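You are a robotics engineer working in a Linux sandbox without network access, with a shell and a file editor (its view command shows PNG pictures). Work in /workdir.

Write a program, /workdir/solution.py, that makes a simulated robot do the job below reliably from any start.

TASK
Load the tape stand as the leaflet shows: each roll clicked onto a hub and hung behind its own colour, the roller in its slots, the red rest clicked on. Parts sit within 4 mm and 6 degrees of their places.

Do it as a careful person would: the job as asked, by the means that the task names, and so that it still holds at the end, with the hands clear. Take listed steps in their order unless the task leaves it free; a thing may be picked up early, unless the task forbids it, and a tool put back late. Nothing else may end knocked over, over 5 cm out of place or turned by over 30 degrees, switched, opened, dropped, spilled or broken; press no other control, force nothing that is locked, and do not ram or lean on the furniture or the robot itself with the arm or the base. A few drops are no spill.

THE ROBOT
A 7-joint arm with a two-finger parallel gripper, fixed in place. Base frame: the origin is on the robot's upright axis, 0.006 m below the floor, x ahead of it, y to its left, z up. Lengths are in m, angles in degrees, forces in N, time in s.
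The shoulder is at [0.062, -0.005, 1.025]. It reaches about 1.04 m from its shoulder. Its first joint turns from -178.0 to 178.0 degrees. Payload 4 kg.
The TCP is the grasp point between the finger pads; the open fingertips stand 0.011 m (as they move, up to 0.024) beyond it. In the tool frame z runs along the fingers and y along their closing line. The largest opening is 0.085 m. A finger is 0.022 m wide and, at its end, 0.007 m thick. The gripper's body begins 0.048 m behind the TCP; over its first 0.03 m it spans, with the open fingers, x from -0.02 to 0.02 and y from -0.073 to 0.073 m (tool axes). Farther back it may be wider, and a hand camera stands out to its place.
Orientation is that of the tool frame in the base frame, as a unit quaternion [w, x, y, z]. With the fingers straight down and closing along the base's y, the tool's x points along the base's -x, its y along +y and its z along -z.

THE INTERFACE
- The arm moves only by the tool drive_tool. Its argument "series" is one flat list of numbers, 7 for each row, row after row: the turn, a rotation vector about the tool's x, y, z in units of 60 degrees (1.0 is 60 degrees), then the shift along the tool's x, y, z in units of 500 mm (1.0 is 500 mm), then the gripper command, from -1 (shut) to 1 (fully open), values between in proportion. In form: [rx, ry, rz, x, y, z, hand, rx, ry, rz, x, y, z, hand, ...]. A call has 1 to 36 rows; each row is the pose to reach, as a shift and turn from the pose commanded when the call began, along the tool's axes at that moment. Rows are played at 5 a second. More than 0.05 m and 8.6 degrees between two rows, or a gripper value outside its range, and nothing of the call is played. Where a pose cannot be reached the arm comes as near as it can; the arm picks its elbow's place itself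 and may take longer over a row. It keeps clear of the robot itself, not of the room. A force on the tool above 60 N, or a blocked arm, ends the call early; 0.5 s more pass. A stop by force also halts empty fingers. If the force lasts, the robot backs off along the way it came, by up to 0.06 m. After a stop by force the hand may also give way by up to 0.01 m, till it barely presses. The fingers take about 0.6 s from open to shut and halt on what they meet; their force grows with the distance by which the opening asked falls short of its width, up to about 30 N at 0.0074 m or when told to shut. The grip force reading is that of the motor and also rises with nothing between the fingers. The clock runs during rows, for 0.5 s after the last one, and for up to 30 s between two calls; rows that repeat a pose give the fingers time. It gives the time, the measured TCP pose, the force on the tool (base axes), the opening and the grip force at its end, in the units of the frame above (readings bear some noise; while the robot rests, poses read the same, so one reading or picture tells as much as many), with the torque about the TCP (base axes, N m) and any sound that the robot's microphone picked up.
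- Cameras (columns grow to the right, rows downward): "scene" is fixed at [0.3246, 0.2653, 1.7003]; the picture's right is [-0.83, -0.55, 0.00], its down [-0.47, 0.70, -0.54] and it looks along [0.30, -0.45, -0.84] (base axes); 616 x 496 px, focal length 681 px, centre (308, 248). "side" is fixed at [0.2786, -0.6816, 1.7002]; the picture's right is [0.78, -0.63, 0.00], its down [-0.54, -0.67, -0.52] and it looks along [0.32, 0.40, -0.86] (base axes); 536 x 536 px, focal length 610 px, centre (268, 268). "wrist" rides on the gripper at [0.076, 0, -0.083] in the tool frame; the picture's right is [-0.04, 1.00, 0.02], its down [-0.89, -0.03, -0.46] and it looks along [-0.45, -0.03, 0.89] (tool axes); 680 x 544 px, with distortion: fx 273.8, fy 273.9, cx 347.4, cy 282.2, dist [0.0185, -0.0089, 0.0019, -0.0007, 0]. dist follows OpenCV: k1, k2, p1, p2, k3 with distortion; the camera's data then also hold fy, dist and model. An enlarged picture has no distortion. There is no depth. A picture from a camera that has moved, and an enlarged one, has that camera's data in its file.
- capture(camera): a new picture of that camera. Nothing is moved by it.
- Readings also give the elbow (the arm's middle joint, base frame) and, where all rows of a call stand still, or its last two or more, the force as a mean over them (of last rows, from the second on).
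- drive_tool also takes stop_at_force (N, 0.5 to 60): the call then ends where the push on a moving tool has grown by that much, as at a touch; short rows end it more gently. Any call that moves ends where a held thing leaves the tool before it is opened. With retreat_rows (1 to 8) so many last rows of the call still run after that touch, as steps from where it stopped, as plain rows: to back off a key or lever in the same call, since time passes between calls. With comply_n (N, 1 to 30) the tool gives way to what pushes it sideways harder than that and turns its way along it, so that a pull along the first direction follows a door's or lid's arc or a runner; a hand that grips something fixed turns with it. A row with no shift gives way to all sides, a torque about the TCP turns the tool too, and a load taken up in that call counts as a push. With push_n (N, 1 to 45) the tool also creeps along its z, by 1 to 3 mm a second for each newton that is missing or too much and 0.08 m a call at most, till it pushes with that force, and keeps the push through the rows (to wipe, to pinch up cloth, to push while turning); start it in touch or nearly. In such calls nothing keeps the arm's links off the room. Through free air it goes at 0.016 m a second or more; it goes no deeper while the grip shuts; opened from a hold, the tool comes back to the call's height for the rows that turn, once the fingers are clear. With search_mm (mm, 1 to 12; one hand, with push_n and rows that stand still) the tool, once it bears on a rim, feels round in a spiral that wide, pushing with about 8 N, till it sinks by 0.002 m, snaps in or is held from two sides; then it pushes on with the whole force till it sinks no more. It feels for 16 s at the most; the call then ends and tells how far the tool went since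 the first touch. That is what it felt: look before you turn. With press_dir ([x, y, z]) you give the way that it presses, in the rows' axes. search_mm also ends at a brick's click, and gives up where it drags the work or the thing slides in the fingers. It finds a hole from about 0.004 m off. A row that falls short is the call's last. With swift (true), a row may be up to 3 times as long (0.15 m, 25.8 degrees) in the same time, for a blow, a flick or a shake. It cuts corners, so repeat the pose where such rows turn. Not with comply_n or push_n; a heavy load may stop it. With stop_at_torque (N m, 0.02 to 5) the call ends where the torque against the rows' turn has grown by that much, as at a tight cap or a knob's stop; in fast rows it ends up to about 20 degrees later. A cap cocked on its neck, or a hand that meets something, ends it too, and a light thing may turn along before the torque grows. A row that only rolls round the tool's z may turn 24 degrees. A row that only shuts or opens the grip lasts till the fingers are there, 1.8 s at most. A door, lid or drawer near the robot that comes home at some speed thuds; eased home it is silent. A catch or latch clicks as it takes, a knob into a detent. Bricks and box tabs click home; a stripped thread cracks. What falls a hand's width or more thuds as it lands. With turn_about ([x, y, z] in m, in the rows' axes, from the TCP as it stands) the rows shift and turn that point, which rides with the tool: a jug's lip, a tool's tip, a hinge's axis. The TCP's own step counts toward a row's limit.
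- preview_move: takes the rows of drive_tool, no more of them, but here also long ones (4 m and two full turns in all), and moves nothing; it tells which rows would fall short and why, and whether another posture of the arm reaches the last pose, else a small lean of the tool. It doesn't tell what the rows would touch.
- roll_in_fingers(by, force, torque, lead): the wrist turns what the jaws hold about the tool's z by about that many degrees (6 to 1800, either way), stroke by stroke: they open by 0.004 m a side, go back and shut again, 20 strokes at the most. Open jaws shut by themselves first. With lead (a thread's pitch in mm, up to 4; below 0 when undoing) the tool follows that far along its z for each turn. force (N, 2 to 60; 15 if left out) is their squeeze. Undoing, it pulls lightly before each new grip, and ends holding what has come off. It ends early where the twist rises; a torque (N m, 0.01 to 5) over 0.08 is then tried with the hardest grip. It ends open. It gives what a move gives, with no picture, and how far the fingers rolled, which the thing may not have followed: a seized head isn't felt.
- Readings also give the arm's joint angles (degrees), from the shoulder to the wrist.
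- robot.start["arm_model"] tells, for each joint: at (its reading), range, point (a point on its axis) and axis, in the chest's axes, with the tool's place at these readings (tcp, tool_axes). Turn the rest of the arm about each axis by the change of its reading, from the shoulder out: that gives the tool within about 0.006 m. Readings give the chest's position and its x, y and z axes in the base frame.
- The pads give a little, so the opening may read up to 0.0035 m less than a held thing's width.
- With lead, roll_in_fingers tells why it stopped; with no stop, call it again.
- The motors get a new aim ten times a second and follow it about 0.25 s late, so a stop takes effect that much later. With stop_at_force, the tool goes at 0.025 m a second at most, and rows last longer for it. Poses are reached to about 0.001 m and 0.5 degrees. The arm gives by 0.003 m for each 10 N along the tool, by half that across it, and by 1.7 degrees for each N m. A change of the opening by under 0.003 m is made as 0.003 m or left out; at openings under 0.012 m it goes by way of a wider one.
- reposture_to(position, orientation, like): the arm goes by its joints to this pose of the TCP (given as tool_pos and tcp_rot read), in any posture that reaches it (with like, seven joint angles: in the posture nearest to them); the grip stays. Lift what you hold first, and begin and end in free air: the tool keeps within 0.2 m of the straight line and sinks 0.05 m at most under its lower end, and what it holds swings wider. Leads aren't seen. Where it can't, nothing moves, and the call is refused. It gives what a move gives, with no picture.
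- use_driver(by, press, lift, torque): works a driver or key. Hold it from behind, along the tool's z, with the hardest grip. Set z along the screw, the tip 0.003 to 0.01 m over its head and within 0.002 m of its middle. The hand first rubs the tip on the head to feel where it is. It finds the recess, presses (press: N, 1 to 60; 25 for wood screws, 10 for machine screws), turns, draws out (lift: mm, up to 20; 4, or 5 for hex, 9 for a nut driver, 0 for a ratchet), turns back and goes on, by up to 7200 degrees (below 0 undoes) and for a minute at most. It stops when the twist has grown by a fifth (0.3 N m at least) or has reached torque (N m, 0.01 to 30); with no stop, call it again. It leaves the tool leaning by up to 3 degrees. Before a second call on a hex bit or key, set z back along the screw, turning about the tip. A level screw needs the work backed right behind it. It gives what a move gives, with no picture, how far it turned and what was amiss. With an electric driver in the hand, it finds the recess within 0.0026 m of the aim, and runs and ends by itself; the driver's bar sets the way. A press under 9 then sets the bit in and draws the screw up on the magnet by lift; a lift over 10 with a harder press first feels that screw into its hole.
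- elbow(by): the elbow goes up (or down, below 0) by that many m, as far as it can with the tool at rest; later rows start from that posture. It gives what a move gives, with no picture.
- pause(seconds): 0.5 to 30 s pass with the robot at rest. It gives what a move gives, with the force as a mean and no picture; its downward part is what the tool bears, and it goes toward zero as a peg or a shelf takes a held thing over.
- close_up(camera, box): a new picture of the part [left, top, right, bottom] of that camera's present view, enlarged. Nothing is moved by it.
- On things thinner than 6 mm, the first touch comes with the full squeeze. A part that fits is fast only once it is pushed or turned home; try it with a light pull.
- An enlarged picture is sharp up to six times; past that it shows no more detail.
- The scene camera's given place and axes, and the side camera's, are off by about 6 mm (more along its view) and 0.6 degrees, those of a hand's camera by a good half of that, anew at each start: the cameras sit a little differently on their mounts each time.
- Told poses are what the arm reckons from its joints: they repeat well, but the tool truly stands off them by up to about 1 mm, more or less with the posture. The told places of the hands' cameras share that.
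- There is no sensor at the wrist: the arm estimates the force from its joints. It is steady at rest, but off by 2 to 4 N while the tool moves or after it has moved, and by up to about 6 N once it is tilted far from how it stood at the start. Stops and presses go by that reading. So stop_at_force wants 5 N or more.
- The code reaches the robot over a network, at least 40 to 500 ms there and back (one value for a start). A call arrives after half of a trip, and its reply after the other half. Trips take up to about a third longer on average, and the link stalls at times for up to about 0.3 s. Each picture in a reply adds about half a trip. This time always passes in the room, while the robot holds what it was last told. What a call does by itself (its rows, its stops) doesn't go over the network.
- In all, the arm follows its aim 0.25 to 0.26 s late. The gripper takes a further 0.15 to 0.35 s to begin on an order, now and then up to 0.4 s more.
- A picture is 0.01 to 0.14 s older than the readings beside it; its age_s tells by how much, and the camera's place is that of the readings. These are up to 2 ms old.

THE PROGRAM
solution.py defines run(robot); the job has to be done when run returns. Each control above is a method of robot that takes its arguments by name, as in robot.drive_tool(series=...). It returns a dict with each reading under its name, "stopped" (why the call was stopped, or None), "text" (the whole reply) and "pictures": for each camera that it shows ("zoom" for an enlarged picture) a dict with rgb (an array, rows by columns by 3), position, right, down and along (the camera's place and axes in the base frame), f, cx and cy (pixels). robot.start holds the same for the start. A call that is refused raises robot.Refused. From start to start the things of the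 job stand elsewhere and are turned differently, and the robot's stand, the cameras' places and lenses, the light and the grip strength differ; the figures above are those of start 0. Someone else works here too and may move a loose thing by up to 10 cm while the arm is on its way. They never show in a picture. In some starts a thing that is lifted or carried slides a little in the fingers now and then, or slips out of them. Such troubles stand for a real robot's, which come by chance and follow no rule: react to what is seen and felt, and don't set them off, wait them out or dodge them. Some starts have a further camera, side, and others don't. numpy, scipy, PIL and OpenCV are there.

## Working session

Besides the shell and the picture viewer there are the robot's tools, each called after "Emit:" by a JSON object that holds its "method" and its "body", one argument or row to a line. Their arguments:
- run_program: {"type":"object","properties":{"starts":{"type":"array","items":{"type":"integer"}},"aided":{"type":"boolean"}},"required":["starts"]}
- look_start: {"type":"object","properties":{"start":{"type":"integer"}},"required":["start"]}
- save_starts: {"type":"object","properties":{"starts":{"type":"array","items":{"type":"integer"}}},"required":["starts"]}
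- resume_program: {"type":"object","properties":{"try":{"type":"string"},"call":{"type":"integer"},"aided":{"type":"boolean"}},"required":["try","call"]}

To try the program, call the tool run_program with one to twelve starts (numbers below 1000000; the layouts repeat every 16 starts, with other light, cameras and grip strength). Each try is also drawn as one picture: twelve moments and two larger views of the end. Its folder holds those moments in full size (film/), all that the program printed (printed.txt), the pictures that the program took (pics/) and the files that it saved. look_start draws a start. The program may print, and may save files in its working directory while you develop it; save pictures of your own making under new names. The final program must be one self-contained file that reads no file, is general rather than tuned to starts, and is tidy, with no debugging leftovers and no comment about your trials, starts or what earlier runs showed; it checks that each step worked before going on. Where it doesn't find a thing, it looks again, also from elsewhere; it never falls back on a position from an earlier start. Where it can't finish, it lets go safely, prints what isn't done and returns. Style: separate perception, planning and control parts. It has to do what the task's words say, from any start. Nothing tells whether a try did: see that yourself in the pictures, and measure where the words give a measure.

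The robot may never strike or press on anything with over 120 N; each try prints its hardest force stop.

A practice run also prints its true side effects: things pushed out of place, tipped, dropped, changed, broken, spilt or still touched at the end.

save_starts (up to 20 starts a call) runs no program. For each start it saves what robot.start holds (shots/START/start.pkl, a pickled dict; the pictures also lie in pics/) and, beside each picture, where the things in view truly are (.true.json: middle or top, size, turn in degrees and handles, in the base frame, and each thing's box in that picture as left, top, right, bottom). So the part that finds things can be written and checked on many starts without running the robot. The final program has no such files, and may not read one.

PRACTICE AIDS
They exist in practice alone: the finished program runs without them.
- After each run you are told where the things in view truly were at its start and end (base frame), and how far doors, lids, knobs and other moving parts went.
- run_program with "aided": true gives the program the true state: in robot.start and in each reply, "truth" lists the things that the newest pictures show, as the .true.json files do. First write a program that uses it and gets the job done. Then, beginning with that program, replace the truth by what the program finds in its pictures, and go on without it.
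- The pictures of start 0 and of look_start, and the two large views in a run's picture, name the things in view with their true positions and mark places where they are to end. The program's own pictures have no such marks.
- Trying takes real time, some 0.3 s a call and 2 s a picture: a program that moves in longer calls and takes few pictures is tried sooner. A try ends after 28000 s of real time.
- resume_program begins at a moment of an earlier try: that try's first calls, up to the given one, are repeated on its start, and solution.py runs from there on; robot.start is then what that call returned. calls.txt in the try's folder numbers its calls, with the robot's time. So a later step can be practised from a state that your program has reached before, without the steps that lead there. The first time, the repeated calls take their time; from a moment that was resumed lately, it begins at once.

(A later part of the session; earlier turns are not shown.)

```bash
cd /workdir && cat src/d_perception.py
```

```text
# ======================================================================================
# Perception
# ======================================================================================

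# How far a fit may stray from its guess (mm, degrees), and how far it seeks edges (mm).
Leeway = namedtuple("Leeway", "shift height tilt yaw reach")
ROUGH = Leeway(10, 5, 8, 10, 7)
CLOSE = Leeway(4, 4, 5, 5, 4)
UPRIGHT = Leeway(2, 0.5, 0.1, 0.3, 4)
FLAT = Leeway(30, 30, 0.3, 5, 8)

Fit = namedtuple("Fit", "thing support")
CONVINCING = 0.55  # The support from which a fit counts as a sighting.


def told_camera(data):
    u, _, vt = np.linalg.svd(np.stack([data["right"], data["down"], data["along"]], 1))
    return Pose(u @ vt, data["position"])


class Picture:
    """An undistorted picture of the hand camera, with the camera's and the hand's pose."""

    def __init__(self, data, bracket, correction, opening):
        self.rgb = np.asarray(data["rgb"], np.float32) / 255
        self.size = np.array(self.rgb.shape[1::-1])
        self.f, self.centre = data["f"], np.array([data["cx"], data["cy"]]) - 0.5
        self.told = told_camera(data)
        self.camera = self.told @ correction
        self.hand = hand_at(self.told @ bracket.inverse(), opening)

    @cached_property
    def lab(self):
        return cv2.GaussianBlur(cv2.cvtColor(self.rgb, cv2.COLOR_RGB2Lab), (0, 0), 0.9)

    @cached_property
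    def faintest_edge(self):
        grain = np.median(np.linalg.norm(np.diff(self.lab[::4], axis=1), axis=2))
        return max(0.7, 1.8 * float(grain))

    def project(self, points):
        local = self.camera.into(points)
        return local[..., :2] / np.maximum(local[..., 2:], 1e-3) * self.f + self.centre

    def rays(self, pixels):
        xy = (np.asarray(pixels, float) - self.centre) / self.f
        return np.concatenate([xy, np.ones_like(xy[..., :1])], -1) @ self.camera.R.T

    def on_level(self, pixels, height):
        """Where the pixels' rays meet a level plane."""
        rays = self.rays(pixels)
        drop = height - self.camera.p[2]
        return self.camera.p + rays * drop / np.minimum(rays[..., 2:], -1e-3)

    def pixels_per_mm(self, point):
        return self.f * MM / max(self.camera.into(point)[2], 0.03)

    def shows(self, points, others=()):
        pixels = self.project(points)
        seen = ((pixels > 4) & (pixels < self.size - 5)).all(1)
        for thing, grow in [(self.hand, 1.0)] + [(other, 0.3) for other in others]:
            seen[seen] = ~thing.hides(points[seen], self.camera.p, grow)
        return seen

    def colour_at(self, points):
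        pixels = self.project(points[self.shows(points)]).round().astype(int)
        return np.median(self.rgb[pixels[:, 1], pixels[:, 0]], 0) if len(pixels) > 3 else None

    def outlines(self, thing, solids=None):
        return [cv2.convexHull(np.clip(self.project(thing.out(c)), -5e3, 5e3).astype(np.float32))
                for c in (thing.shape.solids if solids is None else solids)]


def paint(mask, outlines, value=1, origin=(0, 0)):
    for outline in outlines:
        corners = ((outline - origin) * 16).round().astype(np.int32)
        cv2.fillConvexPoly(mask, corners, value, cv2.LINE_8, 4)
    return mask


def disc(radius):
    return cv2.getStructuringElement(cv2.MORPH_ELLIPSE, (2 * max(1, round(radius)) + 1,) * 2)


# ---- Fitting a shape's edges to a picture ----

def visible_edges(thing, picture, others):
    """Edge points that the picture should show, with their pixels and normals."""
    eye = thing.into(picture.camera.p)
    points, tangents = thing.shape.edges_from(eye)
    seen = picture.shows(thing.out(points), others)
    seen[seen] = ~thing.shape.hides(points[seen], eye, -0.12)
    points, tangents = points[seen], tangents[seen]
    pixels = picture.project(thing.out(points))
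    along = unit(picture.project(thing.out(points + 0.1 * tangents)) - pixels)
    return points, pixels, along[:, ::-1] * (1, -1)


def edge_profiles(picture, pixels, normals, radius):
    """The strength of edges along each normal, in half-pixel steps."""
    steps = np.arange(-np.ceil(radius) - 1, np.ceil(radius) + 1.1, 0.5)
    colours = 0
    for aside in (-1.7, 0, 1.7):
        middles = pixels + aside * normals[:, ::-1] * (1, -1)
        grid = (middles[:, None] + steps[:, None] * normals[:, None]).astype(np.float32)
        colours = colours + cv2.remap(picture.lab, grid, None, cv2.INTER_CUBIC,
                                      borderMode=cv2.BORDER_REPLICATE) / 3
    strength = np.linalg.norm(colours[:, 2:] - colours[:, :-2], axis=2)
    return steps[1:-1], strength / picture.faintest_edge


def best_shift(picture, pixels, normals, radius):
    """The shift in the picture that puts most of the points on edges."""
    steps, strength = edge_profiles(picture, pixels, normals, radius)
    votes = cv2.GaussianBlur(np.log(np.clip(strength, 1, 6)), (0, 1), max(1.0, radius / 6))
    grid = np.linspace(-radius, radius, 25)
    shifts = np.array([s for s in itertools.product(grid, grid) if np.hypot(*s) <= radius])
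    columns = ((normals @ shifts.T - steps[0]) * 2).round().astype(int)
    return shifts[np.take_along_axis(votes, columns, 1).sum(0).argmax()]


def nearest_edges(picture, pixels, normals, radius):
    """For each point, the offset of the likeliest edge along its normal, and a weight."""
    steps, strength = edge_profiles(picture, pixels, normals, radius)
    before, here, after = strength[:, :-2], strength[:, 1:-1], strength[:, 2:]
    nearness = np.exp(-(steps[1:-1] / radius) ** 2)
    score = np.where((here > before) & (here >= after) & (here > 1), here ** 0.5 * nearness, 0)
    pick = np.arange(len(pixels)), score.argmax(1)
    a, b, c = before[pick], here[pick], after[pick]
    offsets = steps[1:-1][pick[1]] + 0.25 * (a - c) / np.minimum(a - 2 * b + c, -1e-6)
    found = score[pick] > 0
    return np.where(found, offsets, 0), np.where(found, np.minimum(b / 3, 1), 0)


def fit(thing, picture, leeway, others=()):
    """Move a thing until its edges lie on the picture's. Support is the share that do."""
    guess = thing.pose
    spread = np.r_[np.radians([leeway.tilt, leeway.tilt, leeway.yaw]),
                   MM * np.array([leeway.shift, leeway.shift, leeway.height])]

    def moved(state):
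        change = state * spread
        return thing.at(Pose(spin(change[:3]) @ guess.R, guess.p + change[3:]))

    zoom = picture.pixels_per_mm(guess.p)
    reach, state = max(3.0, leeway.reach * zoom), np.zeros(6)
    for stage, share in enumerate((0.5, 0.5, 0.4, 0.3, 0.2, 0.15, 0.1, 0.07, 0)):
        points, pixels, normals = visible_edges(moved(state), picture, others)
        if len(points) < 15:
            return Fit(thing, 0.0)
        if stage == 0:
            pixels = pixels + best_shift(picture, pixels, normals, reach)
        radius = max(2.5, share * reach)
        offsets, weights = nearest_edges(picture, pixels, normals, radius)

        def misses(state):
            shown = picture.project(moved(state).out(points))
            return ((shown - pixels) * normals).sum(1) - offsets

        miss = misses(state)
        J = np.stack([(misses(state + 1e-4 * e) - miss) / 1e-4 for e in np.eye(6)], 1)
        left = offsets
        for _ in range(5):
            w = weights / (1 + (left / (0.25 * radius)) ** 2) * 2 / radius
            step = -np.linalg.solve(J.T @ (J * w[:, None]) + np.eye(6), J.T @ (w * miss) + state)
            left = miss + J @ step
        state = state + step
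    agree = (weights > 0) & (abs(left) < max(0.8, 0.22 * zoom))
    support = agree.sum() / (len(points) + 15)
    if thing.kind in BARS:
        ends = np.linalg.norm(points, axis=1) > 88
        support = min(support, 1.6 * agree[ends].sum() / (ends.sum() + 15))
    return Fit(moved(state), float(support))


def best_fit(guesses, picture, leeway, others=(), enough=0.8):
    """The best fit from some guesses; promising fits are repeated while they improve."""
    best = Fit(None, -1.0)
    for guess in guesses:
        result, before = fit(guess, picture, leeway, others), 0.22
        while result.support > before + 0.03:
            again, before = fit(result.thing, picture, leeway, others), result.support
            result = again if again.support > before - 0.03 else result
        best = max(best, result, key=lambda result: result.support)
        if best.support > enough:
            break
    return best


# ---- The stand ----

def green_patches(picture):
    """Green bars shaped like a field of the label: middle, direction and length of each,
    as they would be on a level plane 1 m under the camera."""
    rgb = cv2.GaussianBlur(picture.rgb, (0, 0), 0.7) + 0.02
    grey = rgb[rgb.min(2) > 0.7 * rgb.max(2)]
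    rgb = rgb / (np.median(grey, 0) if len(grey) else 1)
    green = (rgb[..., 1] > 1.14 * np.maximum(rgb[..., 0], rgb[..., 2])).astype(np.uint8)
    green = cv2.morphologyEx(green, cv2.MORPH_CLOSE, disc(3))
    patches = []
    for contour in cv2.findContours(green, cv2.RETR_EXTERNAL, cv2.CHAIN_APPROX_NONE)[0]:
        if cv2.contourArea(contour) < 40:
            continue
        flat = picture.on_level(contour[:, 0], picture.camera.p[2] - 1)
        middle, (a, b), degrees = cv2.minAreaRect(flat[:, :2].astype(np.float32))
        if 2.5 * min(a, b) < max(a, b) < 7 * min(a, b):
            patches.append((abs(np.log(max(a, b) / min(a, b) / 4)), np.r_[middle, flat[0, 2]],
                            degrees + 90 * (a < b), max(a, b)))
    return [patch[1:] for patch in sorted(patches, key=lambda patch: patch[0])]


def stand_guesses(picture, patch, scale):
    """The stands of a given size that would show this green field; their labels face us."""
    middle, direction, size = patch
    field = picture.camera.p + (middle - picture.camera.p) * 58.4 * scale / size
    R = max((turn(Z, direction + side) for side in (90, -90)), key=lambda R: R[:, 0] @ field)
    return [Thing(STAND, Pose(R, field - R @ (LABEL_X, y, BASE_TOP) * scale), scale)
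            for y in (0, BAY_PITCH, -BAY_PITCH)]


def find_stand(picture, scale):
    guesses = [g for patch in green_patches(picture)[:3]
               for g in stand_guesses(picture, patch, scale)]
    best = best_fit(guesses, picture, FLAT, enough=0.6)
    return best.thing if best and best.support > 0.45 else None


def calibrate(sightings):
    """From (picture, stand) pairs: the stand's true pose and size, the error of the
    camera's told pose, and the worst disagreement that remains (mm)."""
    last = sightings[-1][1]

    def unpack(v):
        stand = Thing(STAND, Pose(turn(Z, v[3]), v[:3] * MM), v[4] * MM / 100)
        return stand, Pose(spin(np.radians(v[5:8])), v[8:] * MM)

    def disagreements(v):
        stand, correction = unpack(v)
        for picture, seen in sightings:
            local = picture.camera.inverse() @ seen.pose
            pose = picture.told @ correction @ Pose(local.R, local.p * stand.scale / seen.scale)
            middle = (0, 0, 30)
            yield ((stand.at(pose).out(middle) - stand.out(middle)) / MM,
                   turn_of(pose.R @ stand.pose.R.T))

    def residuals(v):
        terms = [np.r_[shift / 0.35, degrees / 0.08] for shift, degrees in disagreements(v)]
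        return np.concatenate(terms + [v[5:8] / 0.3, v[8:] / 3])

    start = np.r_[last.pose.p / MM, heading(last.pose.x), last.scale * 100 / MM, np.zeros(6)]
    best = least_squares(residuals, start).x
    return *unpack(best), max(length(shift) for shift, _ in disagreements(best))


def read_label(picture, stand):
    """The colours of the three bays, from left to right."""
    colours = [picture.colour_at(stand.out([(LABEL_X + a, y + b, BASE_TOP) for a in (-4, 0, 4)
                                            for b in (-26, -23, 23, 26)]))
               for y in (BAY_PITCH, 0, -BAY_PITCH)]
    if any(colour is None for colour in colours):
        return None
    r, g, b = np.array(colours).T + 0.02
    green = int(np.argmax(g / r))
    pink, orange = sorted({0, 1, 2} - {green}, key=lambda i: g[i] / b[i])
    return [name for _, name in sorted(zip((pink, green, orange), TAPE_COLOURS))]


# ---- Loose parts ----

class Overview:
    """Finds loose parts in a wide picture by their colours and silhouettes."""

    WOOD = np.array([0.66, 0.53, 0.35], np.float32)

    def __init__(self, picture, scene):
        self.picture, self.scene = picture, scene
        board = [(x, y, 0) for x in range(-110, 150, 15) for y in range(-410, 420, 15)
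                 if abs(y) > 135 or abs(x) > 95]
        wood = picture.colour_at(scene.stand.out(board))
        gain = 1 if wood is None else self.WOOD / np.maximum(wood, 0.02)
        self.rgb = cv2.GaussianBlur(picture.rgb * gain, (0, 0), 0.7) + 0.005
        self.zoom = picture.f * scene.scale / (picture.camera.p[2] - scene.stand.pose.p[2])
        self.usable = self.usable_pixels()

    def usable_pixels(self):
        """Where the picture shows the bench and not the hand, the leaflet or fixed things."""
        picture, scene, stand = self.picture, self.scene, self.scene.stand
        width, height = picture.size
        grid = np.stack(np.meshgrid(np.arange(2, width, 5), np.arange(2, height, 5)), -1)
        points = picture.on_level(grid.reshape(-1, 2), stand.pose.p[2])
        local = stand.into(points)
        free = (abs(local[:, 0] + 60) < 400) & (abs(local[:, 1]) < 620)
        free &= ~picture.hand.hides(points, picture.camera.p, 2)
        free &= ~scene.backdrop.hides(points, picture.camera.p, -12)
        usable = cv2.resize(free.reshape(grid.shape[:2]).astype(np.uint8), (width, height),
                            interpolation=cv2.INTER_NEAREST)
        plate, fittings = STAND.solids[0], STAND.solids[1:]
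        label = rectangle((-80, LABEL_X + 11), (-104, 104), BASE_TOP)
        fixed = paint(np.zeros_like(usable), picture.outlines(stand, [plate]))
        paint(fixed, picture.outlines(stand, [rectangle((-75, 75), (-110, 110), BASE_TOP)]), 0)
        paint(fixed, picture.outlines(stand, fittings + [label]))
        for thing in scene.placed.values():
            paint(fixed, picture.outlines(thing))
        return (usable > 0) & (cv2.dilate(fixed, disc(1)) == 0)

    def masks(self, look):
        """Pixel masks for a colour, from strict to lenient."""
        r, g, b = cv2.split(self.rgb)
        hue, saturation, _ = cv2.split(cv2.cvtColor(self.rgb, cv2.COLOR_RGB2HSV))
        hue = np.where(hue > 240, hue - 360, hue)
        if look == "white":
            ground = cv2.morphologyEx(b, cv2.MORPH_OPEN, disc(30 * self.zoom))
            return [b > k * ground for k in (1.9, 1.55, 1.3, 1.17)]
        if look == "dark":
            ground = cv2.morphologyEx(r, cv2.MORPH_CLOSE, disc(22 * self.zoom))
            return [(r < k * ground) & (r < 1.6 * g) for k in (0.5, 0.65, 0.8)]
        if look == "green":
            return [(g > 1.06 * r) & (g > 1.22 * b)]
        lowest, highest, palest = {"pink": (-50, 12, 0.2), "red": (-15, 15, 0.4),
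                                   "orange": (13, 33, 0.53)}[look]
        tint = (hue > lowest) & (hue < highest) & (saturation > palest)
        return [tint & (r > k * g) for k in (1.6, 1.38)]

    def lay(self, part, pixel, height):
        """The part with its middle on a pixel's ray, at a height over what is under it."""
        point = self.picture.on_level(pixel, self.scene.stand.pose.p[2] + height * part.scale)
        point = self.picture.on_level(pixel, self.scene.floor_at(point) + height * part.scale)
        return part.at(Pose(part.pose.R, point))

    def match(self, part, height, mask, box):
        """Slide a part's silhouette over a blob; gives the best overlap and the part there."""
        picture = self.picture
        x, y, w, h = box
        part = self.lay(part, (x + w / 2, y + h / 2), height)
        solids = {"spool": SHAPES["roll"].solids, "roller": part.shape.solids[:1],
                  "hub": part.shape.solids[:4]}.get(part.kind)
        outlines = picture.outlines(part, solids)
        rim = max(2, round(6 * self.zoom))
        corners = np.vstack(outlines)[:, 0]
        origin = np.floor(corners.min(0)) - rim
        tw, th = (np.ceil(corners.max(0)) + rim + 1 - origin).astype(int)
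        if max(tw, th) > 600:
            return 0.0, part
        body = paint(np.zeros((th, tw), np.float32), outlines, origin=origin)
        around = cv2.dilate(body, disc(rim)) - body
        slack = abs(np.array([w - tw, h - th]) + 2 * rim) // 2 + rim
        crop = np.float32([[1, 0, slack[0] - origin[0]], [0, 1, slack[1] - origin[1]]])
        size = (int(tw + 2 * slack[0]), int(th + 2 * slack[1]))
        blob, usable = (cv2.warpAffine(m.view(np.uint8), crop, size).astype(np.float32)
                        for m in (mask, self.usable))
        inside, outside, shown = (cv2.matchTemplate(image, template, cv2.TM_CCORR) for
                                  image, template in ((blob, body), (blob, around), (usable, body)))
        overlap = inside / (0.7 * shown + 0.3 * body.sum() + outside)
        _, best, _, place = cv2.minMaxLoc(overlap)
        return best, self.lay(part, picture.project(part.pose.p) + place - slack, height)

    def explain(self, part, contour, ways):
        """For a blob and some attitudes: the overlaps and poses of the best matches."""
        picture, box = self.picture, cv2.boundingRect(contour)
        blob = cv2.drawContours(np.zeros(self.usable.shape, np.uint8), [contour], 0, 1, -1) > 0
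        yaws = np.arange(0, 180, 20)
        if part.kind in BARS:
            flat = picture.on_level(contour[:, 0], self.scene.stand.pose.p[2])
            lengthwise = np.linalg.svd(flat - flat.mean(0), full_matrices=False)[2][0]
            yaws = heading(lengthwise) - 90 + np.array([0, 2, -2, 5, -5, 9, -9])
        matches = []
        for R, height in ways:
            upright = part.kind not in BARS and R[2, 2] > 0.999
            for half in [(0,)] if upright else [yaws, yaws + 180]:
                matches.append(max((self.match(part.at(Pose(turn(Z, yaw) @ R)), height,
                                               blob & self.usable, box) for yaw in half),
                                   key=lambda match: match[0]))
        return matches

    def find(self, kind, colour, propped):
        """Sightings of a sort of part, best first; each is a list of its likely poses."""
        part = self.scene.part(kind, colour, Pose())
        look = colour or {"hub": "white", "roller": "dark", "rest": "red"}[kind]
        area = {"hub": 1100, "roller": 3300, "rest": 3900}.get(kind, 2600) * self.zoom ** 2
        sightings = []
        for mask in self.masks(look):
            mask = cv2.morphologyEx((mask & self.usable).astype(np.uint8), cv2.MORPH_OPEN, disc(1))
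            joined = cv2.morphologyEx(mask, cv2.MORPH_CLOSE, disc(2))
            for contour in cv2.findContours(joined, cv2.RETR_EXTERNAL, cv2.CHAIN_APPROX_NONE)[0]:
                if 0.2 * area < cv2.contourArea(contour) < 4 * area:
                    matches = [(overlap + 0.05, match) for overlap, match
                               in self.explain(part, contour, LYING[kind])]
                    matches += self.explain(part, contour, PROPPED[kind] if propped else [])
                    sightings.append(sorted(matches, key=lambda match: -match[0])[:12])
        kept = []
        for matches in sorted(sightings, key=lambda matches: -matches[0][0]):
            overlap, best = matches[0]
            if overlap > 0.62 and all(length(best.pose.p - k[0].pose.p) > 0.022 for k in kept):
                kept.append([twin for _, match in matches for twin in lookalikes(match)])
        return kept


def lookalikes(part):
    """A part's pose and the others of nearly the same silhouette."""
    twins = {"spool": [turn(X, 180)], "rest": [turn(Y, 90)]}.get(part.kind, [])
    return [part] + [part.at(part.pose @ Pose(R)) for R in twins]


def swivelled(part, pivot, angles=(0, 5, -5, 10, -10, 16, -16)):
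    """A bar's pose, and those that it has if it is turned a little about the upright."""
    return [part.at(part.pose.turned(turn(Z, degrees), pivot))
            for degrees in angles[:None if part.kind in BARS else 1]]


def slid_poses(part, tool):
    """A held part's pose as expected, then as it might be after sliding in the fingers."""
    pads = tool.out(PADS)
    yield from swivelled(part, pads, (0, 5, -5))
    slides = itertools.product((0, 7, 14, 21, -6), (0, 9, -9), (0, 6, -6, 14, -14, 25, -25, 40, -40))
    for down, aside, degrees in sorted(slides, key=lambda s: abs(s[0]) + 2 * abs(s[1]) + abs(s[2])):
        pose = part.pose.turned(turn(tool.y, degrees), pads)
        yield part.at(pose.shifted(MM * (aside * unit(np.cross(tool.y, Z)) - down * Z)))


def axis_of(part):
    return part.pose.y if part.kind == "rest" else part.pose.z


def is_near(part, other, distance, degrees):
    askew = angle(axis_of(part), axis_of(other))
    if part.kind not in ("hub", "spool"):
        askew = min(askew, 180 - askew)
    return length(part.pose.p - other.pose.p) < distance and askew < degrees


def motion(before, after):
    """The motion from one sighting of a part to the next, without spin about its axis."""
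    R = swing(axis_of(before), axis_of(after))
    return Pose(R, after.pose.p - R @ before.pose.p)


def identify(guesses, picture, scene):
    """The part whose edges an enlarged picture shows near one of some guesses, if any."""
    part, support = best_fit(guesses, picture, ROUGH, scene.things(guesses[0]))
    return levelled(part) if support > CONVINCING else None


def levelled(part):
    """A part that is nearly level or upright, made exactly so."""
    pose = part.pose
    if part.kind == "roller":
        ways = [(pose.z, level(pose.z))]
    else:
        ways = [(axis, side * Z) for axis in (pose.z, pose.x)[:1 + (part.kind == "rest")]
                for side in (1, -1)]
    for axis, true in ways:
        if angle(axis, true) < (2 if part.kind == "roller" else 4):
            return part.at(pose.turned(swing(axis, true)))
    return part
```

```bash
cd /workdir && cat src/f_control.py dev/hooks.py dev/lib.py dev/sum.sh dev/ed.py dev/build.sh
```

```text
# ======================================================================================
# Control
# ======================================================================================

class Setback(Exception):
    """A step did not work; the job looks again and retries it."""


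class Dropped(Setback):
    def __init__(self, part):
        super().__init__(f"the {part.name} slipped out of the fingers")
        self.part = part


class Arm:
    """Moves the arm and the gripper, and keeps their latest readings."""

    TOUCH_FORCE = 7

    def __init__(self, robot):
        self.robot = robot
        self.command = 1.0
        self.load = None  # The held part, with its pose in the tool frame.
        self.clicks = 0
        self.read(robot.start)

    def read(self, reply):
        w, *xyz = reply["tcp_rot"]
        self.tool = Pose(Rotation.from_quat([*xyz, w]).as_matrix(), reply["tool_pos"])
        self.joints = np.array(reply["joint angles"], float)
        self.force = np.array(reply["contact_force"], float)
        self.opening = float(np.clip(reply["grip_width"], 0, FULL_OPENING))
        self.stopped = reply.get("stopped")
        self.clicks += bool(re.search(r"heard:.*(snap|click)", reply.get("text", "")))
        if self.load and (self.opening < 0.004 or "left the tool" in (self.stopped or "")):
            part, self.load = self.held(), None
            raise Dropped(part)

    def held(self):
        """The load where it is now."""
        return self.load.at(self.tool @ self.load.pose)

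    def play(self, shift, degrees=(0, 0, 0), rows=1, rest=0, **options):
        """Shift (base axes) and turn (tool axes) the tool in even rows, then rest for some."""
        row = np.r_[np.asarray(degrees) / 60, self.tool.R.T @ shift / 0.5]
        shares = np.minimum(np.arange(1, rows + rest + 1) / rows, 1)
        series = np.c_[np.outer(shares, row), np.full(len(shares), self.command)]
        self.read(self.robot.drive_tool(series=series.ravel().tolist(), **options))

    def line(self, goal, step=0.02, rest=0, **options):
        """Go straight to a pose. Tells whether the way was free."""
        distance, degrees = self.tool.gap(goal)
        rows = 1 + int(max(distance / step, degrees / 6))
        while rows:
            share = min(rows, 32) / rows
            self.play(share * (goal.p - self.tool.p), share * turn_of(self.tool.R.T @ goal.R),
                      min(rows, 32), rest, **options)
            rows = 0 if self.stopped else max(rows - 32, 0)
        return not self.stopped

    def align(self, goal):
        """Go straight to a pose nearby, and correct what the arm misses it by."""
        for _ in range(3):
            distance, degrees = self.tool.gap(goal)
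            if distance > 0.0003 or degrees > 0.15:
                self.line(goal, 0.012, rest=2)

    def feel(self, goal, step=0.003):
        """Go slowly to a pose, or up to a touch. Tells how far from it the tool is then."""
        self.line(goal, step, stop_at_force=self.TOUCH_FORCE)
        return length(goal.p - self.tool.p)

    def swing_to(self, joints):
        """Go by the joints to a posture, in legs short enough to keep to the planned way."""
        legs = 1 + int(abs(joints - self.joints).max() / 70)
        for q in np.linspace(self.joints, joints, legs + 1)[1:]:
            goal = tool_for(q)
            *xyz, w = Rotation.from_matrix(goal.R).as_quat().tolist()
            try:
                self.read(self.robot.reposture_to(position=goal.p.tolist(), orientation=[w, *xyz],
                                                  like=q.tolist()))
            except self.robot.Refused:
                self.line(goal, 0.03)
            if self.stopped:
                raise Setback(f"the arm was stopped on its way: {self.stopped}")

    def open_to(self, opening):
        command = float(np.clip(2 * opening / FULL_OPENING - 1, -1, 1))
        if command != self.command:
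            self.command, self.load = command, None
            self.play(np.zeros(3))

    def back_off(self, distance=APPROACH):
        self.line(self.tool.shifted(-distance * self.tool.z), 0.012, rest=1)

    def press(self, unloaded, limit, travel):
        """Push down harder and harder, giving way sideways, till there is a click, the
        force reaches a limit or the tool has gone too far. Tells whether it clicked."""
        start, clicks, pushed = self.tool.p, self.clicks, np.zeros(3)
        for _ in range(20):
            force = self.force - unloaded
            if self.clicks > clicks or force[2] > limit or start[2] - self.tool.p[2] > travel:
                break
            shift = 0.00015 * level(force) - 0.0025 * Z
            self.play(shift, rest=1)
            pushed = np.zeros(3) if self.stopped else pushed + shift
        self.play(self.tool.p - start - pushed, rows=4, rest=1)
        return self.clicks > clicks


class Camera:
    """Takes pictures with the hand camera."""

    def __init__(self, robot, arm):
        self.robot, self.arm = robot, arm
        self.lens = robot.start["pictures"]["wrist"]
        self.bracket = arm.tool.inverse() @ told_camera(self.lens)
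        self.correction = Pose()

    def take(self, points=None, margin=0.015):
        """A picture of all that is in view, or an enlarged one round some points."""
        size = np.array(np.shape(self.lens["rgb"])[1::-1])
        low, high = np.zeros(2), size
        if points is not None:
            local = (self.arm.tool @ self.bracket @ self.correction).into(points)
            zoom = self.lens["f"] / np.maximum(local[:, 2:], 0.03)
            pixels = local[:, :2] * zoom + (self.lens["cx"], self.lens["cy"])
            low = np.clip((pixels - margin * zoom).min(0), 0, size)
            high = np.clip((pixels + margin * zoom).max(0), 0, size)
            half = np.maximum(high - low, max(size[0] / 6, (high - low).max() / 2)) / 2
            middle = np.clip((low + high) / 2, half, size - half)
            low, high = middle - half, middle + half
        reply = self.robot.close_up(camera="wrist", box=[int(v) for v in (*low, *high)])
        return Picture(reply["pictures"]["zoom"], self.bracket, self.correction, self.arm.opening)

# ---------------- dev hooks ----------------
import pickle, time, traceback
np.set_printoptions(precision=1, suppress=True, linewidth=200)
_G = {"job": None, "truth": {}, "n": 0, "t": 0}
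_L = []
import builtins
def _log(*a): _L.append(" ".join(map(str, (f"[{_G['n']} {_G['t']:.0f}s]", *a))))
def print(*a): _log("PRINT", *a); builtins.print(*a)
def _d(t):
    if t is None: return "None"
    sc = _G["job"].scene
    a = axis_of(t); p = t.pose.p * 1e3
    if sc: p = sc.stand.pose.into(t.pose.p) * 1e3; a = sc.stand.pose.R.T @ a
    s = f"{t.kind or 'fix'}/{t.colour or ''} {p} tilt {angle(a, Z):.1f} hd {heading(a):.1f}"
    if t.kind == "rest": s += f" up {angle(t.pose.z, Z):.1f}"
    T = [x for x in _G["truth"] or [] if t.name and t.name in x["name"]]
    if T:
        x = min(T, key=lambda x: length(t.pose.p - x["centre"]))
        s += f" ERR {(t.pose.p - x['centre']) * 1e3} Ttilt {x.get('tilt')}"
    return s
def _th(t): return t and (t.kind, t.colour, t.pose.matrix())
def _state():
    j = _G["job"]; sc = j.scene
    return dict(cor=j.camera.correction.matrix(), br=j.camera.bracket.matrix(), tool=j.arm.tool.matrix(), opening=j.arm.opening, load=_th(j.arm.load),
                who=[f.name for f in traceback.extract_stack()[-9:-3] if f.name != "g"],
                scene=sc and dict(stand=sc.stand.pose.matrix(), scale=sc.scale, loose=[_th(t) for t in sc.loose], placed=[_th(t) for t in sc.placed.values()], mounted=set(sc.clicked)))
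class _Rec:
    def __init__(s, robot):
        s._r = robot; s.start = robot.start; s.Refused = robot.Refused; s.calls = [("start", {}, s._strip(robot.start))]
    def _strip(s, r):
        r = dict(r); r["pictures"] = {k: {a: b for a, b in v.items() if a != "rgb"} for k, v in (r.get("pictures") or {}).items()}; return r
    def __getattr__(s, name):
        def call(**kw):
            _G["n"] += 1
            try: r = getattr(s._r, name)(**kw)
            except s.Refused as e:
                s.calls.append((name, kw, str(e))); _log("REFUSED", name, e); raise
            s.calls.append((name, kw, s._strip(r)))
            if name == "close_up": s.calls[-1][2]["state"] = _state()
            _G["t"] = r.get("t", _G["t"])
            if r.get("pictures"): _G["truth"] = r.get("truth")
            else:
                ex = [l for l in r["text"].split("\n") if l and not l.startswith(("t:", "tool_pos", "tcp_rot", "contact_f", "wrist_t", "grip_", "joint", "elbow", "chest", "mean", "force"))]
                ex = [l for l in ex if not re.match(r"(played|done|moved|ok)", l, re.I)]
                if r.get("stopped") or any(w in r["text"] for w in ("heard", "reach", "short")): _log("NOTE", name, [e[:70] for e in ex], "F", r["contact_force"], "w", r["grip_width"])
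            return r
        return call
def _wrap(owner, name, after, before=None):
    f = owner[name] if isinstance(owner, dict) else getattr(owner, name)
    def g(*a, **k):
        if before: before(*a, **k)
        t = time.process_time(); r = f(*a, **k); _G["cpu"] = time.process_time() - t
        if after: after(r, *a, **k)
        return r
    if isinstance(owner, dict): owner[name] = g
    else: setattr(owner, name, g)
def _st(s):
    if s is None: return "None"
    return f"cost {s.cost:.1f} tilt {angle(s.tool.z, -Z):.0f} camhd {heading(s.tool.x):.0f} hold {s.hold.hand.p * 1e3} open {s.opening * 1e3:.0f} skew {s.skew} q {joints_for(s.tool.matrix())[0].round()} cpu {_G['cpu']:.1f}"
_g = globals()
def _fit(r, thing, pic, *a, **k): _G["fit"] = r; _G["pic"] = pic
_wrap(_g, "fit", _fit)
_wrap(_g, "best_fit", lambda r, *a, **k: _G.update(fit=r))
_wrap(_g, "calibrate", lambda r, s: _log("calib", len(s), f"sup {_G['fit'].support:.2f}", r[0].pose.p * 1e3, f"scale {r[0].scale * 1e3:.4f}", r[1].p * 1e3, turn_of(r[1].R), f"worst {r[2]:.2f}"))
_wrap(_g, "identify", lambda r, g, *a, **k: _log("identify", "OK" if r else "no", len(g), f"sup {_G['fit'].support:.2f}", _d(r or _G["fit"].thing), f"cpu {_G['cpu']:.1f}"))
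for _n in ("plan_grip", "plan_tamping"): _wrap(_g, _n, lambda r, *a, _n=_n, **k: _log(_n, _st(r)))
_wrap(_g, "plan_placing", lambda r, *a, **k: (r is None or len(a) < 5 or a[4] is None) and _log("plan_placing", _st(r)))
_wrap(_g, "plan_route", lambda r, sc, *a: (r is None or _G["cpu"] > 2) and _log("route", r and [round(tool_for(q).p[2] - sc.stand.pose.p[2], 3) for q in r], f"cpu {_G['cpu']:.1f}"))
def _lb(j, *a): _G["load"] = j.arm.load
def _la(r, j, *a):
    a, b = _G["load"], j.arm.load
    _log("load", f"sup {_G['fit'].support:.2f}", "slid", (b.pose.p - a.pose.p) * 1e3, f"{angle(axis_of(a), axis_of(b)):.1f}deg", _d(b.at(j.arm.tool @ b.pose)), f"w {j.arm.opening * 1e3:.1f} cpu {_G['cpu']:.1f}")
_wrap(Job, "look_at_load", _la, _lb)
_wrap(Job, "look_at_seat", lambda r, j, s: _log("seat", f"sup {_G['fit'].support:.2f}", (r.pose.p - s.pose.p) * 1e3, turn_of(r.pose.R @ s.pose.R.T)))
_wrap(Job, "is_in_place", lambda r, j, s, *a: _log("seated", r, f"sup {_G['fit'].support:.2f}", (_G["fit"].thing.pose.p - s.pose.p) * 1e3, _d(_G["fit"].thing)))
_wrap(Job, "survey", lambda r, j, *a: _log("surveyed", [t.name for t in j.scene.loose], f"cpu {_G['cpu']:.1f}"))
_wrap(Job, "fit_part", None, lambda j, n: _log("=== STEP", n))
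_wrap(Arm, "feel", lambda r, a, g, *b: _log("feel", (a.tool.p - g.p) * 1e3, f"{a.tool.gap(g)[1]:.2f}deg F", a.force))
_wrap(Arm, "open_to", lambda r, a, w: w == 0 and _log(f"closed {a.opening * 1e3:.1f} F", a.force))
def _pb(a, *r): _G["press"] = []; _G["p0"] = a.tool.p
def _pa(r, a, *x): _log("press", r, " ".join(_G.pop("press")))
_wrap(Arm, "press", _pa, _pb)
_wrap(Arm, "play", lambda r, a, *x, **k: "press" in _G and _G["press"].append(f"({(a.tool.p - _G['p0'])[2] * 1e3:.1f}:{a.force[0]:.0f},{a.force[1]:.0f},{a.force[2]:.0f})"))
_wrap(Job, "__init__", lambda r, j, robot: _G.update(job=j))
_run = run
def run(robot):
    rec = _Rec(robot); _G.update(n=0, t=0)
    try: _run(rec)
    except Exception: print(traceback.format_exc())
    finally:
        _log("END cpu", round(time.process_time()))
        if type(robot).__name__ != "Replay": pickle.dump(rec.calls, open("calls.pkl", "wb")); open("log.txt", "w").write("\n".join(_L) + "\n")
import glob,pickle,time,sys
for f in sorted(glob.glob('/workdir/src/[a-z]_*.py')): exec(compile(open(f).read(),f,'exec'))
from mont import mont
np.set_printoptions(precision=4,suppress=True,linewidth=170)
def overlay(pic,things,others=()):
    im=(pic.rgb*255).astype(np.uint8).copy()
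    for t in things:
        for a in visible_edges(t,pic,others)[1]: cv2.circle(im,tuple((a*16).astype(int)),12,(0,255,255),-1,cv2.LINE_AA,4)
    return im
def tool_of(r): q=r['tcp_rot']; return Pose(Rotation.from_quat([*q[1:],q[0]]).as_matrix(),r['tool_pos'])

from replay import calls,data
def P4(M): return Pose(M[:3,:3],M[:3,3])
class St: pass
def state(C,i):
    "picture, scene, load as the program had them at call i"
    s=C[i][2]['state']; o=St(); o.pic=Picture(data(C,i),P4(s['br']),P4(s['cor']),s['opening']); o.tool=P4(s['tool']); o.opening=s['opening']; o.who=s['who']; o.truth=C[i][2].get('truth'); o.br=P4(s['br']); o.scene=o.load=o.held=None
    if s['scene']:
        d=s['scene']; sc=o.scene=Scene(Thing(STAND,P4(d['stand']),d['scale']),list(TAPE_COLOURS)); mk=lambda t: sc.part(t[0],t[1],P4(t[2]))
        sc.loose=[mk(t) for t in d['loose']]; sc.placed={mk(t).name:mk(t) for t in d['placed']}; sc.clicked=d['mounted']
        if s['load']: o.load=mk(s['load']); o.held=o.load.at(o.tool@o.load.pose)
    return o
#!/bin/bash
# sum.sh RUNPREFIX : setbacks with the line before
for d in /workdir/runs/$1*; do echo "== $(basename $d) $(tail -1 $d/log.txt)"; grep -B${2:-1} -E "Trying|Traceback|Not done" $d/log.txt | grep -v '^--' | head -${3:-10} | cut -c1-170; done
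import glob
def sub(f,a,b):
    f=glob.glob(f'/workdir/src/{f}_*.py')[0] if len(f)==1 else f
    s=open(f).read(); assert s.count(a)==1,(f,s.count(a),a); open(f,'w').write(s.replace(a,b,1))
def between(f,a,b,new):
    "replace from start of a up to (not including) b"
    f=glob.glob(f'/workdir/src/{f}_*.py')[0] if len(f)==1 else f
    s=open(f).read(); i=s.index(a); j=s.index(b,i+1) if b else len(s); open(f,'w').write(s[:i]+new+s[j:])
#!/bin/bash
# build.sh [final] [extra files]
cd /workdir
cat src/[a-z]_*.py > solution.py
if [ "$1" != final ]; then cat dev/hooks.py "$@" >> solution.py; fi
python -c "import ast;ast.parse(open('solution.py').read())" && wc -l solution.py
```

```bash
cd /workdir && ls runs/010_start7 && grep -n "STEP" runs/010_start7/log.txt | head -20; awk '/STEP roller/{f=1} f' runs/010_start7/log.txt | head -90 | cut -c1-200
```

```text
calls.pkl
calls.txt
film
film.png
log.txt
pics
printed.txt
solution.py
5:[21 47s] === STEP pink
37:[89 156s] === STEP green
45:[102 178s] === STEP green
67:[148 250s] === STEP green
81:[181 310s] === STEP orange
105:[239 404s] === STEP roller
109:[239 404s] === STEP roller
140:[299 540s] === STEP roller
145:[307 550s] === STEP rest
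153:[319 587s] === STEP rest
159:[324 593s] === STEP rest
165:[328 599s] === STEP rest
171:[331 603s] === STEP rest
177:[334 608s] === STEP rest
183:[337 613s] === STEP rest
189:[341 618s] === STEP rest
195:[344 623s] === STEP rest
201:[347 628s] === STEP rest
207:[351 633s] === STEP rest
213:[355 639s] === STEP rest
[239 404s] === STEP roller
[239 404s] plan_grip None
[239 404s] plan_grip None
[239 404s] PRINT Trying again: the roller could not go to its seat as it lay.
[239 404s] === STEP roller
[244 427s] identify no 2 sup 0.40 roller/ [-82.9 -14.3  10.8] tilt 88.5 hd -91.0 ERR [-10.1 268.   -3. ] Ttilt 90 cpu 0.3
[245 427s] identify no 2 sup 0.17 roller/ [ -55.6 -276.    12. ] tilt 87.8 hd -86.1 ERR [-0.9  5.1 -1.7] Ttilt 90 cpu 0.1
[245 427s] surveyed [] cpu 1.7
[250 439s] identify no 2 sup 0.23 roller/ [138.2 -27.   22.1] tilt 106.7 hd 70.5 ERR [209.6 240.2   8.4] Ttilt 90 cpu 0.2
[251 439s] identify no 2 sup 0.41 roller/ [-86.1 -23.4   5.6] tilt 96.7 hd -89.8 ERR [-13.9 259.2  -8.2] Ttilt 90 cpu 0.4
[252 439s] identify no 2 sup 0.13 roller/ [153.9  47.3   6.5] tilt 93.2 hd 96.0 ERR [230.3 313.2  -7.2] Ttilt 90 cpu 0.2
[253 439s] identify no 2 sup 0.42 roller/ [-129.3 -111.7   -7.3] tilt 71.2 hd -90.8 ERR [-63.1 174.1 -21.1] Ttilt 90 cpu 0.5
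[253 439s] surveyed [] cpu 2.0
[260 461s] identify no 2 sup 0.20 roller/ [153.2 -47.8   9.1] tilt 89.7 hd -90.2 ERR [223.2 218.5  -4.6] Ttilt 90 cpu 0.2
[261 461s] identify no 2 sup 0.42 roller/ [-82.6  -0.8  12.5] tilt 88.0 hd -88.4 ERR [ -8.9 281.5  -1.3] Ttilt 90 cpu 0.3
[262 461s] identify no 2 sup 0.35 roller/ [150.5 100.8   9.7] tilt 118.1 hd 64.4 ERR [230.6 366.9  -4. ] Ttilt 90 cpu 0.3
[263 461s] identify no 2 sup 0.52 roller/ [-83.6  12.   36.8] tilt 93.1 hd -89.9 ERR [ -9.  294.4  23. ] Ttilt 90 cpu 0.5
[263 461s] surveyed [] cpu 2.1
[268 474s] identify OK 2 sup 0.62 roller/ [ -55.4 -284.7   15. ] tilt 85.6 hd -89.2 ERR [-1.2 -3.6  1.2] Ttilt 90 cpu 0.3
[269 474s] identify OK 4 sup 0.95 rest/ [  75.7 -278.6   10.5] tilt 90.0 hd -73.1 up 0.0 ERR [-0.   0.5  3.8] Ttilt 0 cpu 0.2
[269 474s] surveyed ['roller', 'rest'] cpu 1.7
[269 474s] plan_grip cost 0.1 tilt 4 camhd 87 hold [ 17.1   0.  -39.9] open 32 skew 0 q [-36.  56.  -0.  64.   4.  58. 120.] cpu 1.0
[274 488s] identify OK 7 sup 0.83 roller/ [ -55.3 -282.    13.6] tilt 90.0 hd -90.0 ERR [-0.9 -0.9 -0.1] Ttilt 90 cpu 0.2
[274 488s] plan_grip cost 0.1 tilt 0 camhd 86 hold [ 17.1   0.  -39.9] open 32 skew 0 q [-37.  57.  -0.  60.   0.  63. 124.] cpu 1.0
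[276 491s] identify OK 7 sup 0.82 roller/ [ -55.2 -281.6   14. ] tilt 90.0 hd -90.0 ERR [-0.8 -0.5  0.3] Ttilt 90 cpu 0.2
[281 499s] feel [-0.2  0.  -0.5] 0.41deg F [0.1 0.2 0.3]
[282 501s] closed 17.6 F [0.7 0.2 0.4]
[283 503s] plan_placing cost 0.3 tilt 10 camhd 86 hold [ 17.1   0.  -39.9] open 32 skew 0 q [-11.  42.  -0.  89.  -2.  39.  99.] cpu 0.0
[288 510s] load sup 0.73 slid [-0.8 -0.2 -0. ] 0.4deg roller/ [-13.2  -1.8  86.4] tilt 89.7 hd -90.0 ERR [-0.7 -0.2 -0.4] Ttilt 90 w 17.6 cpu 0.1
[289 510s] seat sup 0.83 [-0.6  0.1  0. ] [0.2 0.1 0. ]
[291 515s] feel [0.6 1.2 0.1] 0.54deg F [ 0.9 -0.6 -0.7]
[295 522s] feel [ 0.1  0.3 -0.3] 0.30deg F [ 0.9 -0.1 -0.4]
[296 522s] load sup 0.65 slid [-0.3 -0.2  1.1] 0.5deg roller/ [-14.2   0.1  40.1] tilt 90.6 hd -90.1 ERR [-0.5 -1.3 -1.7] Ttilt 90 w 17.6 cpu 14.7
[299 540s] seated False sup 0.67 [  0.7  -1.  -10.1] roller/ [-12.7  -1.   31.4] tilt 84.5 hd -90.8 ERR [ 0.8 -2.5 -9.3] Ttilt 90
[299 540s] PRINT Trying again: the roller does not sit in its place.
[299 540s] === STEP roller
[305 550s] identify no 12 sup 0.41 roller/ [-79.4   3.4  35.3] tilt 99.5 hd 92.2 ERR [-65.3   6.5  -5.4] Ttilt 90 cpu 1.5
[306 550s] identify OK 12 sup 0.88 roller/ [-13.    1.2  41.2] tilt 90.0 hd 89.8 ERR [ 0.7 -0.3  0.4] Ttilt 90 cpu 0.3
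[306 550s] surveyed ['rest', 'roller'] cpu 11.6
[307 550s] seated True sup 0.86 [0.6 1.5 0.3] roller/ [-13.    1.6  41.8] tilt 90.2 hd -90.2 ERR [0.8 0.1 1. ] Ttilt 90
[307 550s] === STEP rest
[307 550s] plan_grip cost 0.3 tilt 20 camhd -77 hold [ 0.  14.3 20.6] open 32 skew 0 q [-29.  70.  -0.  34.  17.  63. -54.] cpu 0.5
[311 570s] identify OK 7 sup 0.94 rest/ [  77.1 -277.8    9.8] tilt 90.0 hd -73.0 up 0.0 ERR [1.5 1.2 3. ] Ttilt 0 cpu 0.2
[314 575s] feel [-0.4 -0.8 -0.6] 0.15deg F [1.5 1.  1.2]
[315 577s] closed 17.9 F [1.4 0.9 1.3]
[316 580s] plan_placing cost 1.6 tilt 20 camhd 86 hold [ 0.  14.3 20.6] open 25 skew 0 q [-24.  49.  -0.  76. -21.  64. 121.] cpu 0.0
[319 587s] NOTE reposture_to ['heard: thud', 'stopped: the held thing left the tool; the commanded pose is now the m'] F [1.5, -0.3, 0.8] w 0.0
[319 587s] PRINT Trying again: the rest slipped out of the fingers.
[319 587s] === STEP rest
[324 593s] identify OK 24 sup 0.87 rest/ [-128.6 -171.8  -20. ] tilt 95.0 hd -168.4 up 5.0 ERR [  8.5   1.1 -26.7] Ttilt 91 cpu 0.2
[324 593s] surveyed ['rest'] cpu 1.4
[324 593s] plan_grip None
[324 593s] plan_grip None
[324 593s] PRINT Trying again: the rest could not go to its seat as it lay.
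[324 593s] === STEP rest
[328 599s] identify OK 24 sup 0.87 rest/ [-126.4 -171.   -20. ] tilt 94.9 hd -168.4 up 5.1 ERR [ 10.8   1.7 -26.7] Ttilt 91 cpu 0.2
[328 599s] surveyed ['rest'] cpu 1.4
[328 599s] plan_grip None
[328 599s] plan_grip None
[328 599s] PRINT Trying again: the rest could not go to its seat as it lay.
[328 599s] === STEP rest
[331 603s] identify OK 24 sup 0.87 rest/ [-126.3 -171.5  -20.2] tilt 95.1 hd -168.4 up 5.6 ERR [ 10.8   1.2 -26.9] Ttilt 91 cpu 0.2
[331 603s] surveyed ['rest'] cpu 1.3
[331 603s] plan_grip None
[331 603s] plan_grip None
[331 603s] PRINT Trying again: the rest could not go to its seat as it lay.
[331 603s] === STEP rest
[334 608s] identify OK 24 sup 0.87 rest/ [-126.6 -171.1  -19.6] tilt 94.9 hd -168.4 up 5.0 ERR [ 10.5   1.6 -26.3] Ttilt 91 cpu 0.2
[334 608s] surveyed ['rest'] cpu 1.4
[334 608s] plan_grip None
[334 608s] plan_grip None
[334 608s] PRINT Trying again: the rest could not go to its seat as it lay.
[334 608s] === STEP rest
[337 613s] identify OK 24 sup 0.88 rest/ [-148.3 -175.7  -21.9] tilt 95.2 hd -168.4 up 5.6 ERR [-11.4  -1.5 -28.6] Ttilt 91 cpu 0.2
[337 613s] surveyed ['rest'] cpu 1.4
[337 613s] plan_grip None
[337 613s] plan_grip None
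[337 613s] PRINT Trying again: the rest could not go to its seat as it lay.
[337 613s] === STEP rest
[341 618s] identify OK 24 sup 0.83 rest/ [-145.6 -175.4  -20.9] tilt 95.1 hd -168.4 up 5.3 ERR [ -8.7  -1.3 -27.7] Ttilt 91 cpu 0.2
[341 618s] surveyed ['rest'] cpu 1.4
[341 618s] plan_grip None
[341 618s] plan_grip None
[341 618s] PRINT Trying again: the rest could not go to its seat as it lay.
[341 618s] === STEP rest
[344 623s] identify OK 24 sup 0.88 rest/ [-146.1 -175.6  -21.6] tilt 95.3 hd -168.4 up 5.8 ERR [ -9.2  -1.5 -28.3] Ttilt 91 cpu 0.2
[344 623s] surveyed ['rest'] cpu 1.4
[344 623s] plan_grip None
[344 623s] plan_grip None
[344 623s] PRINT Trying again: the rest could not go to its seat as it lay.
```

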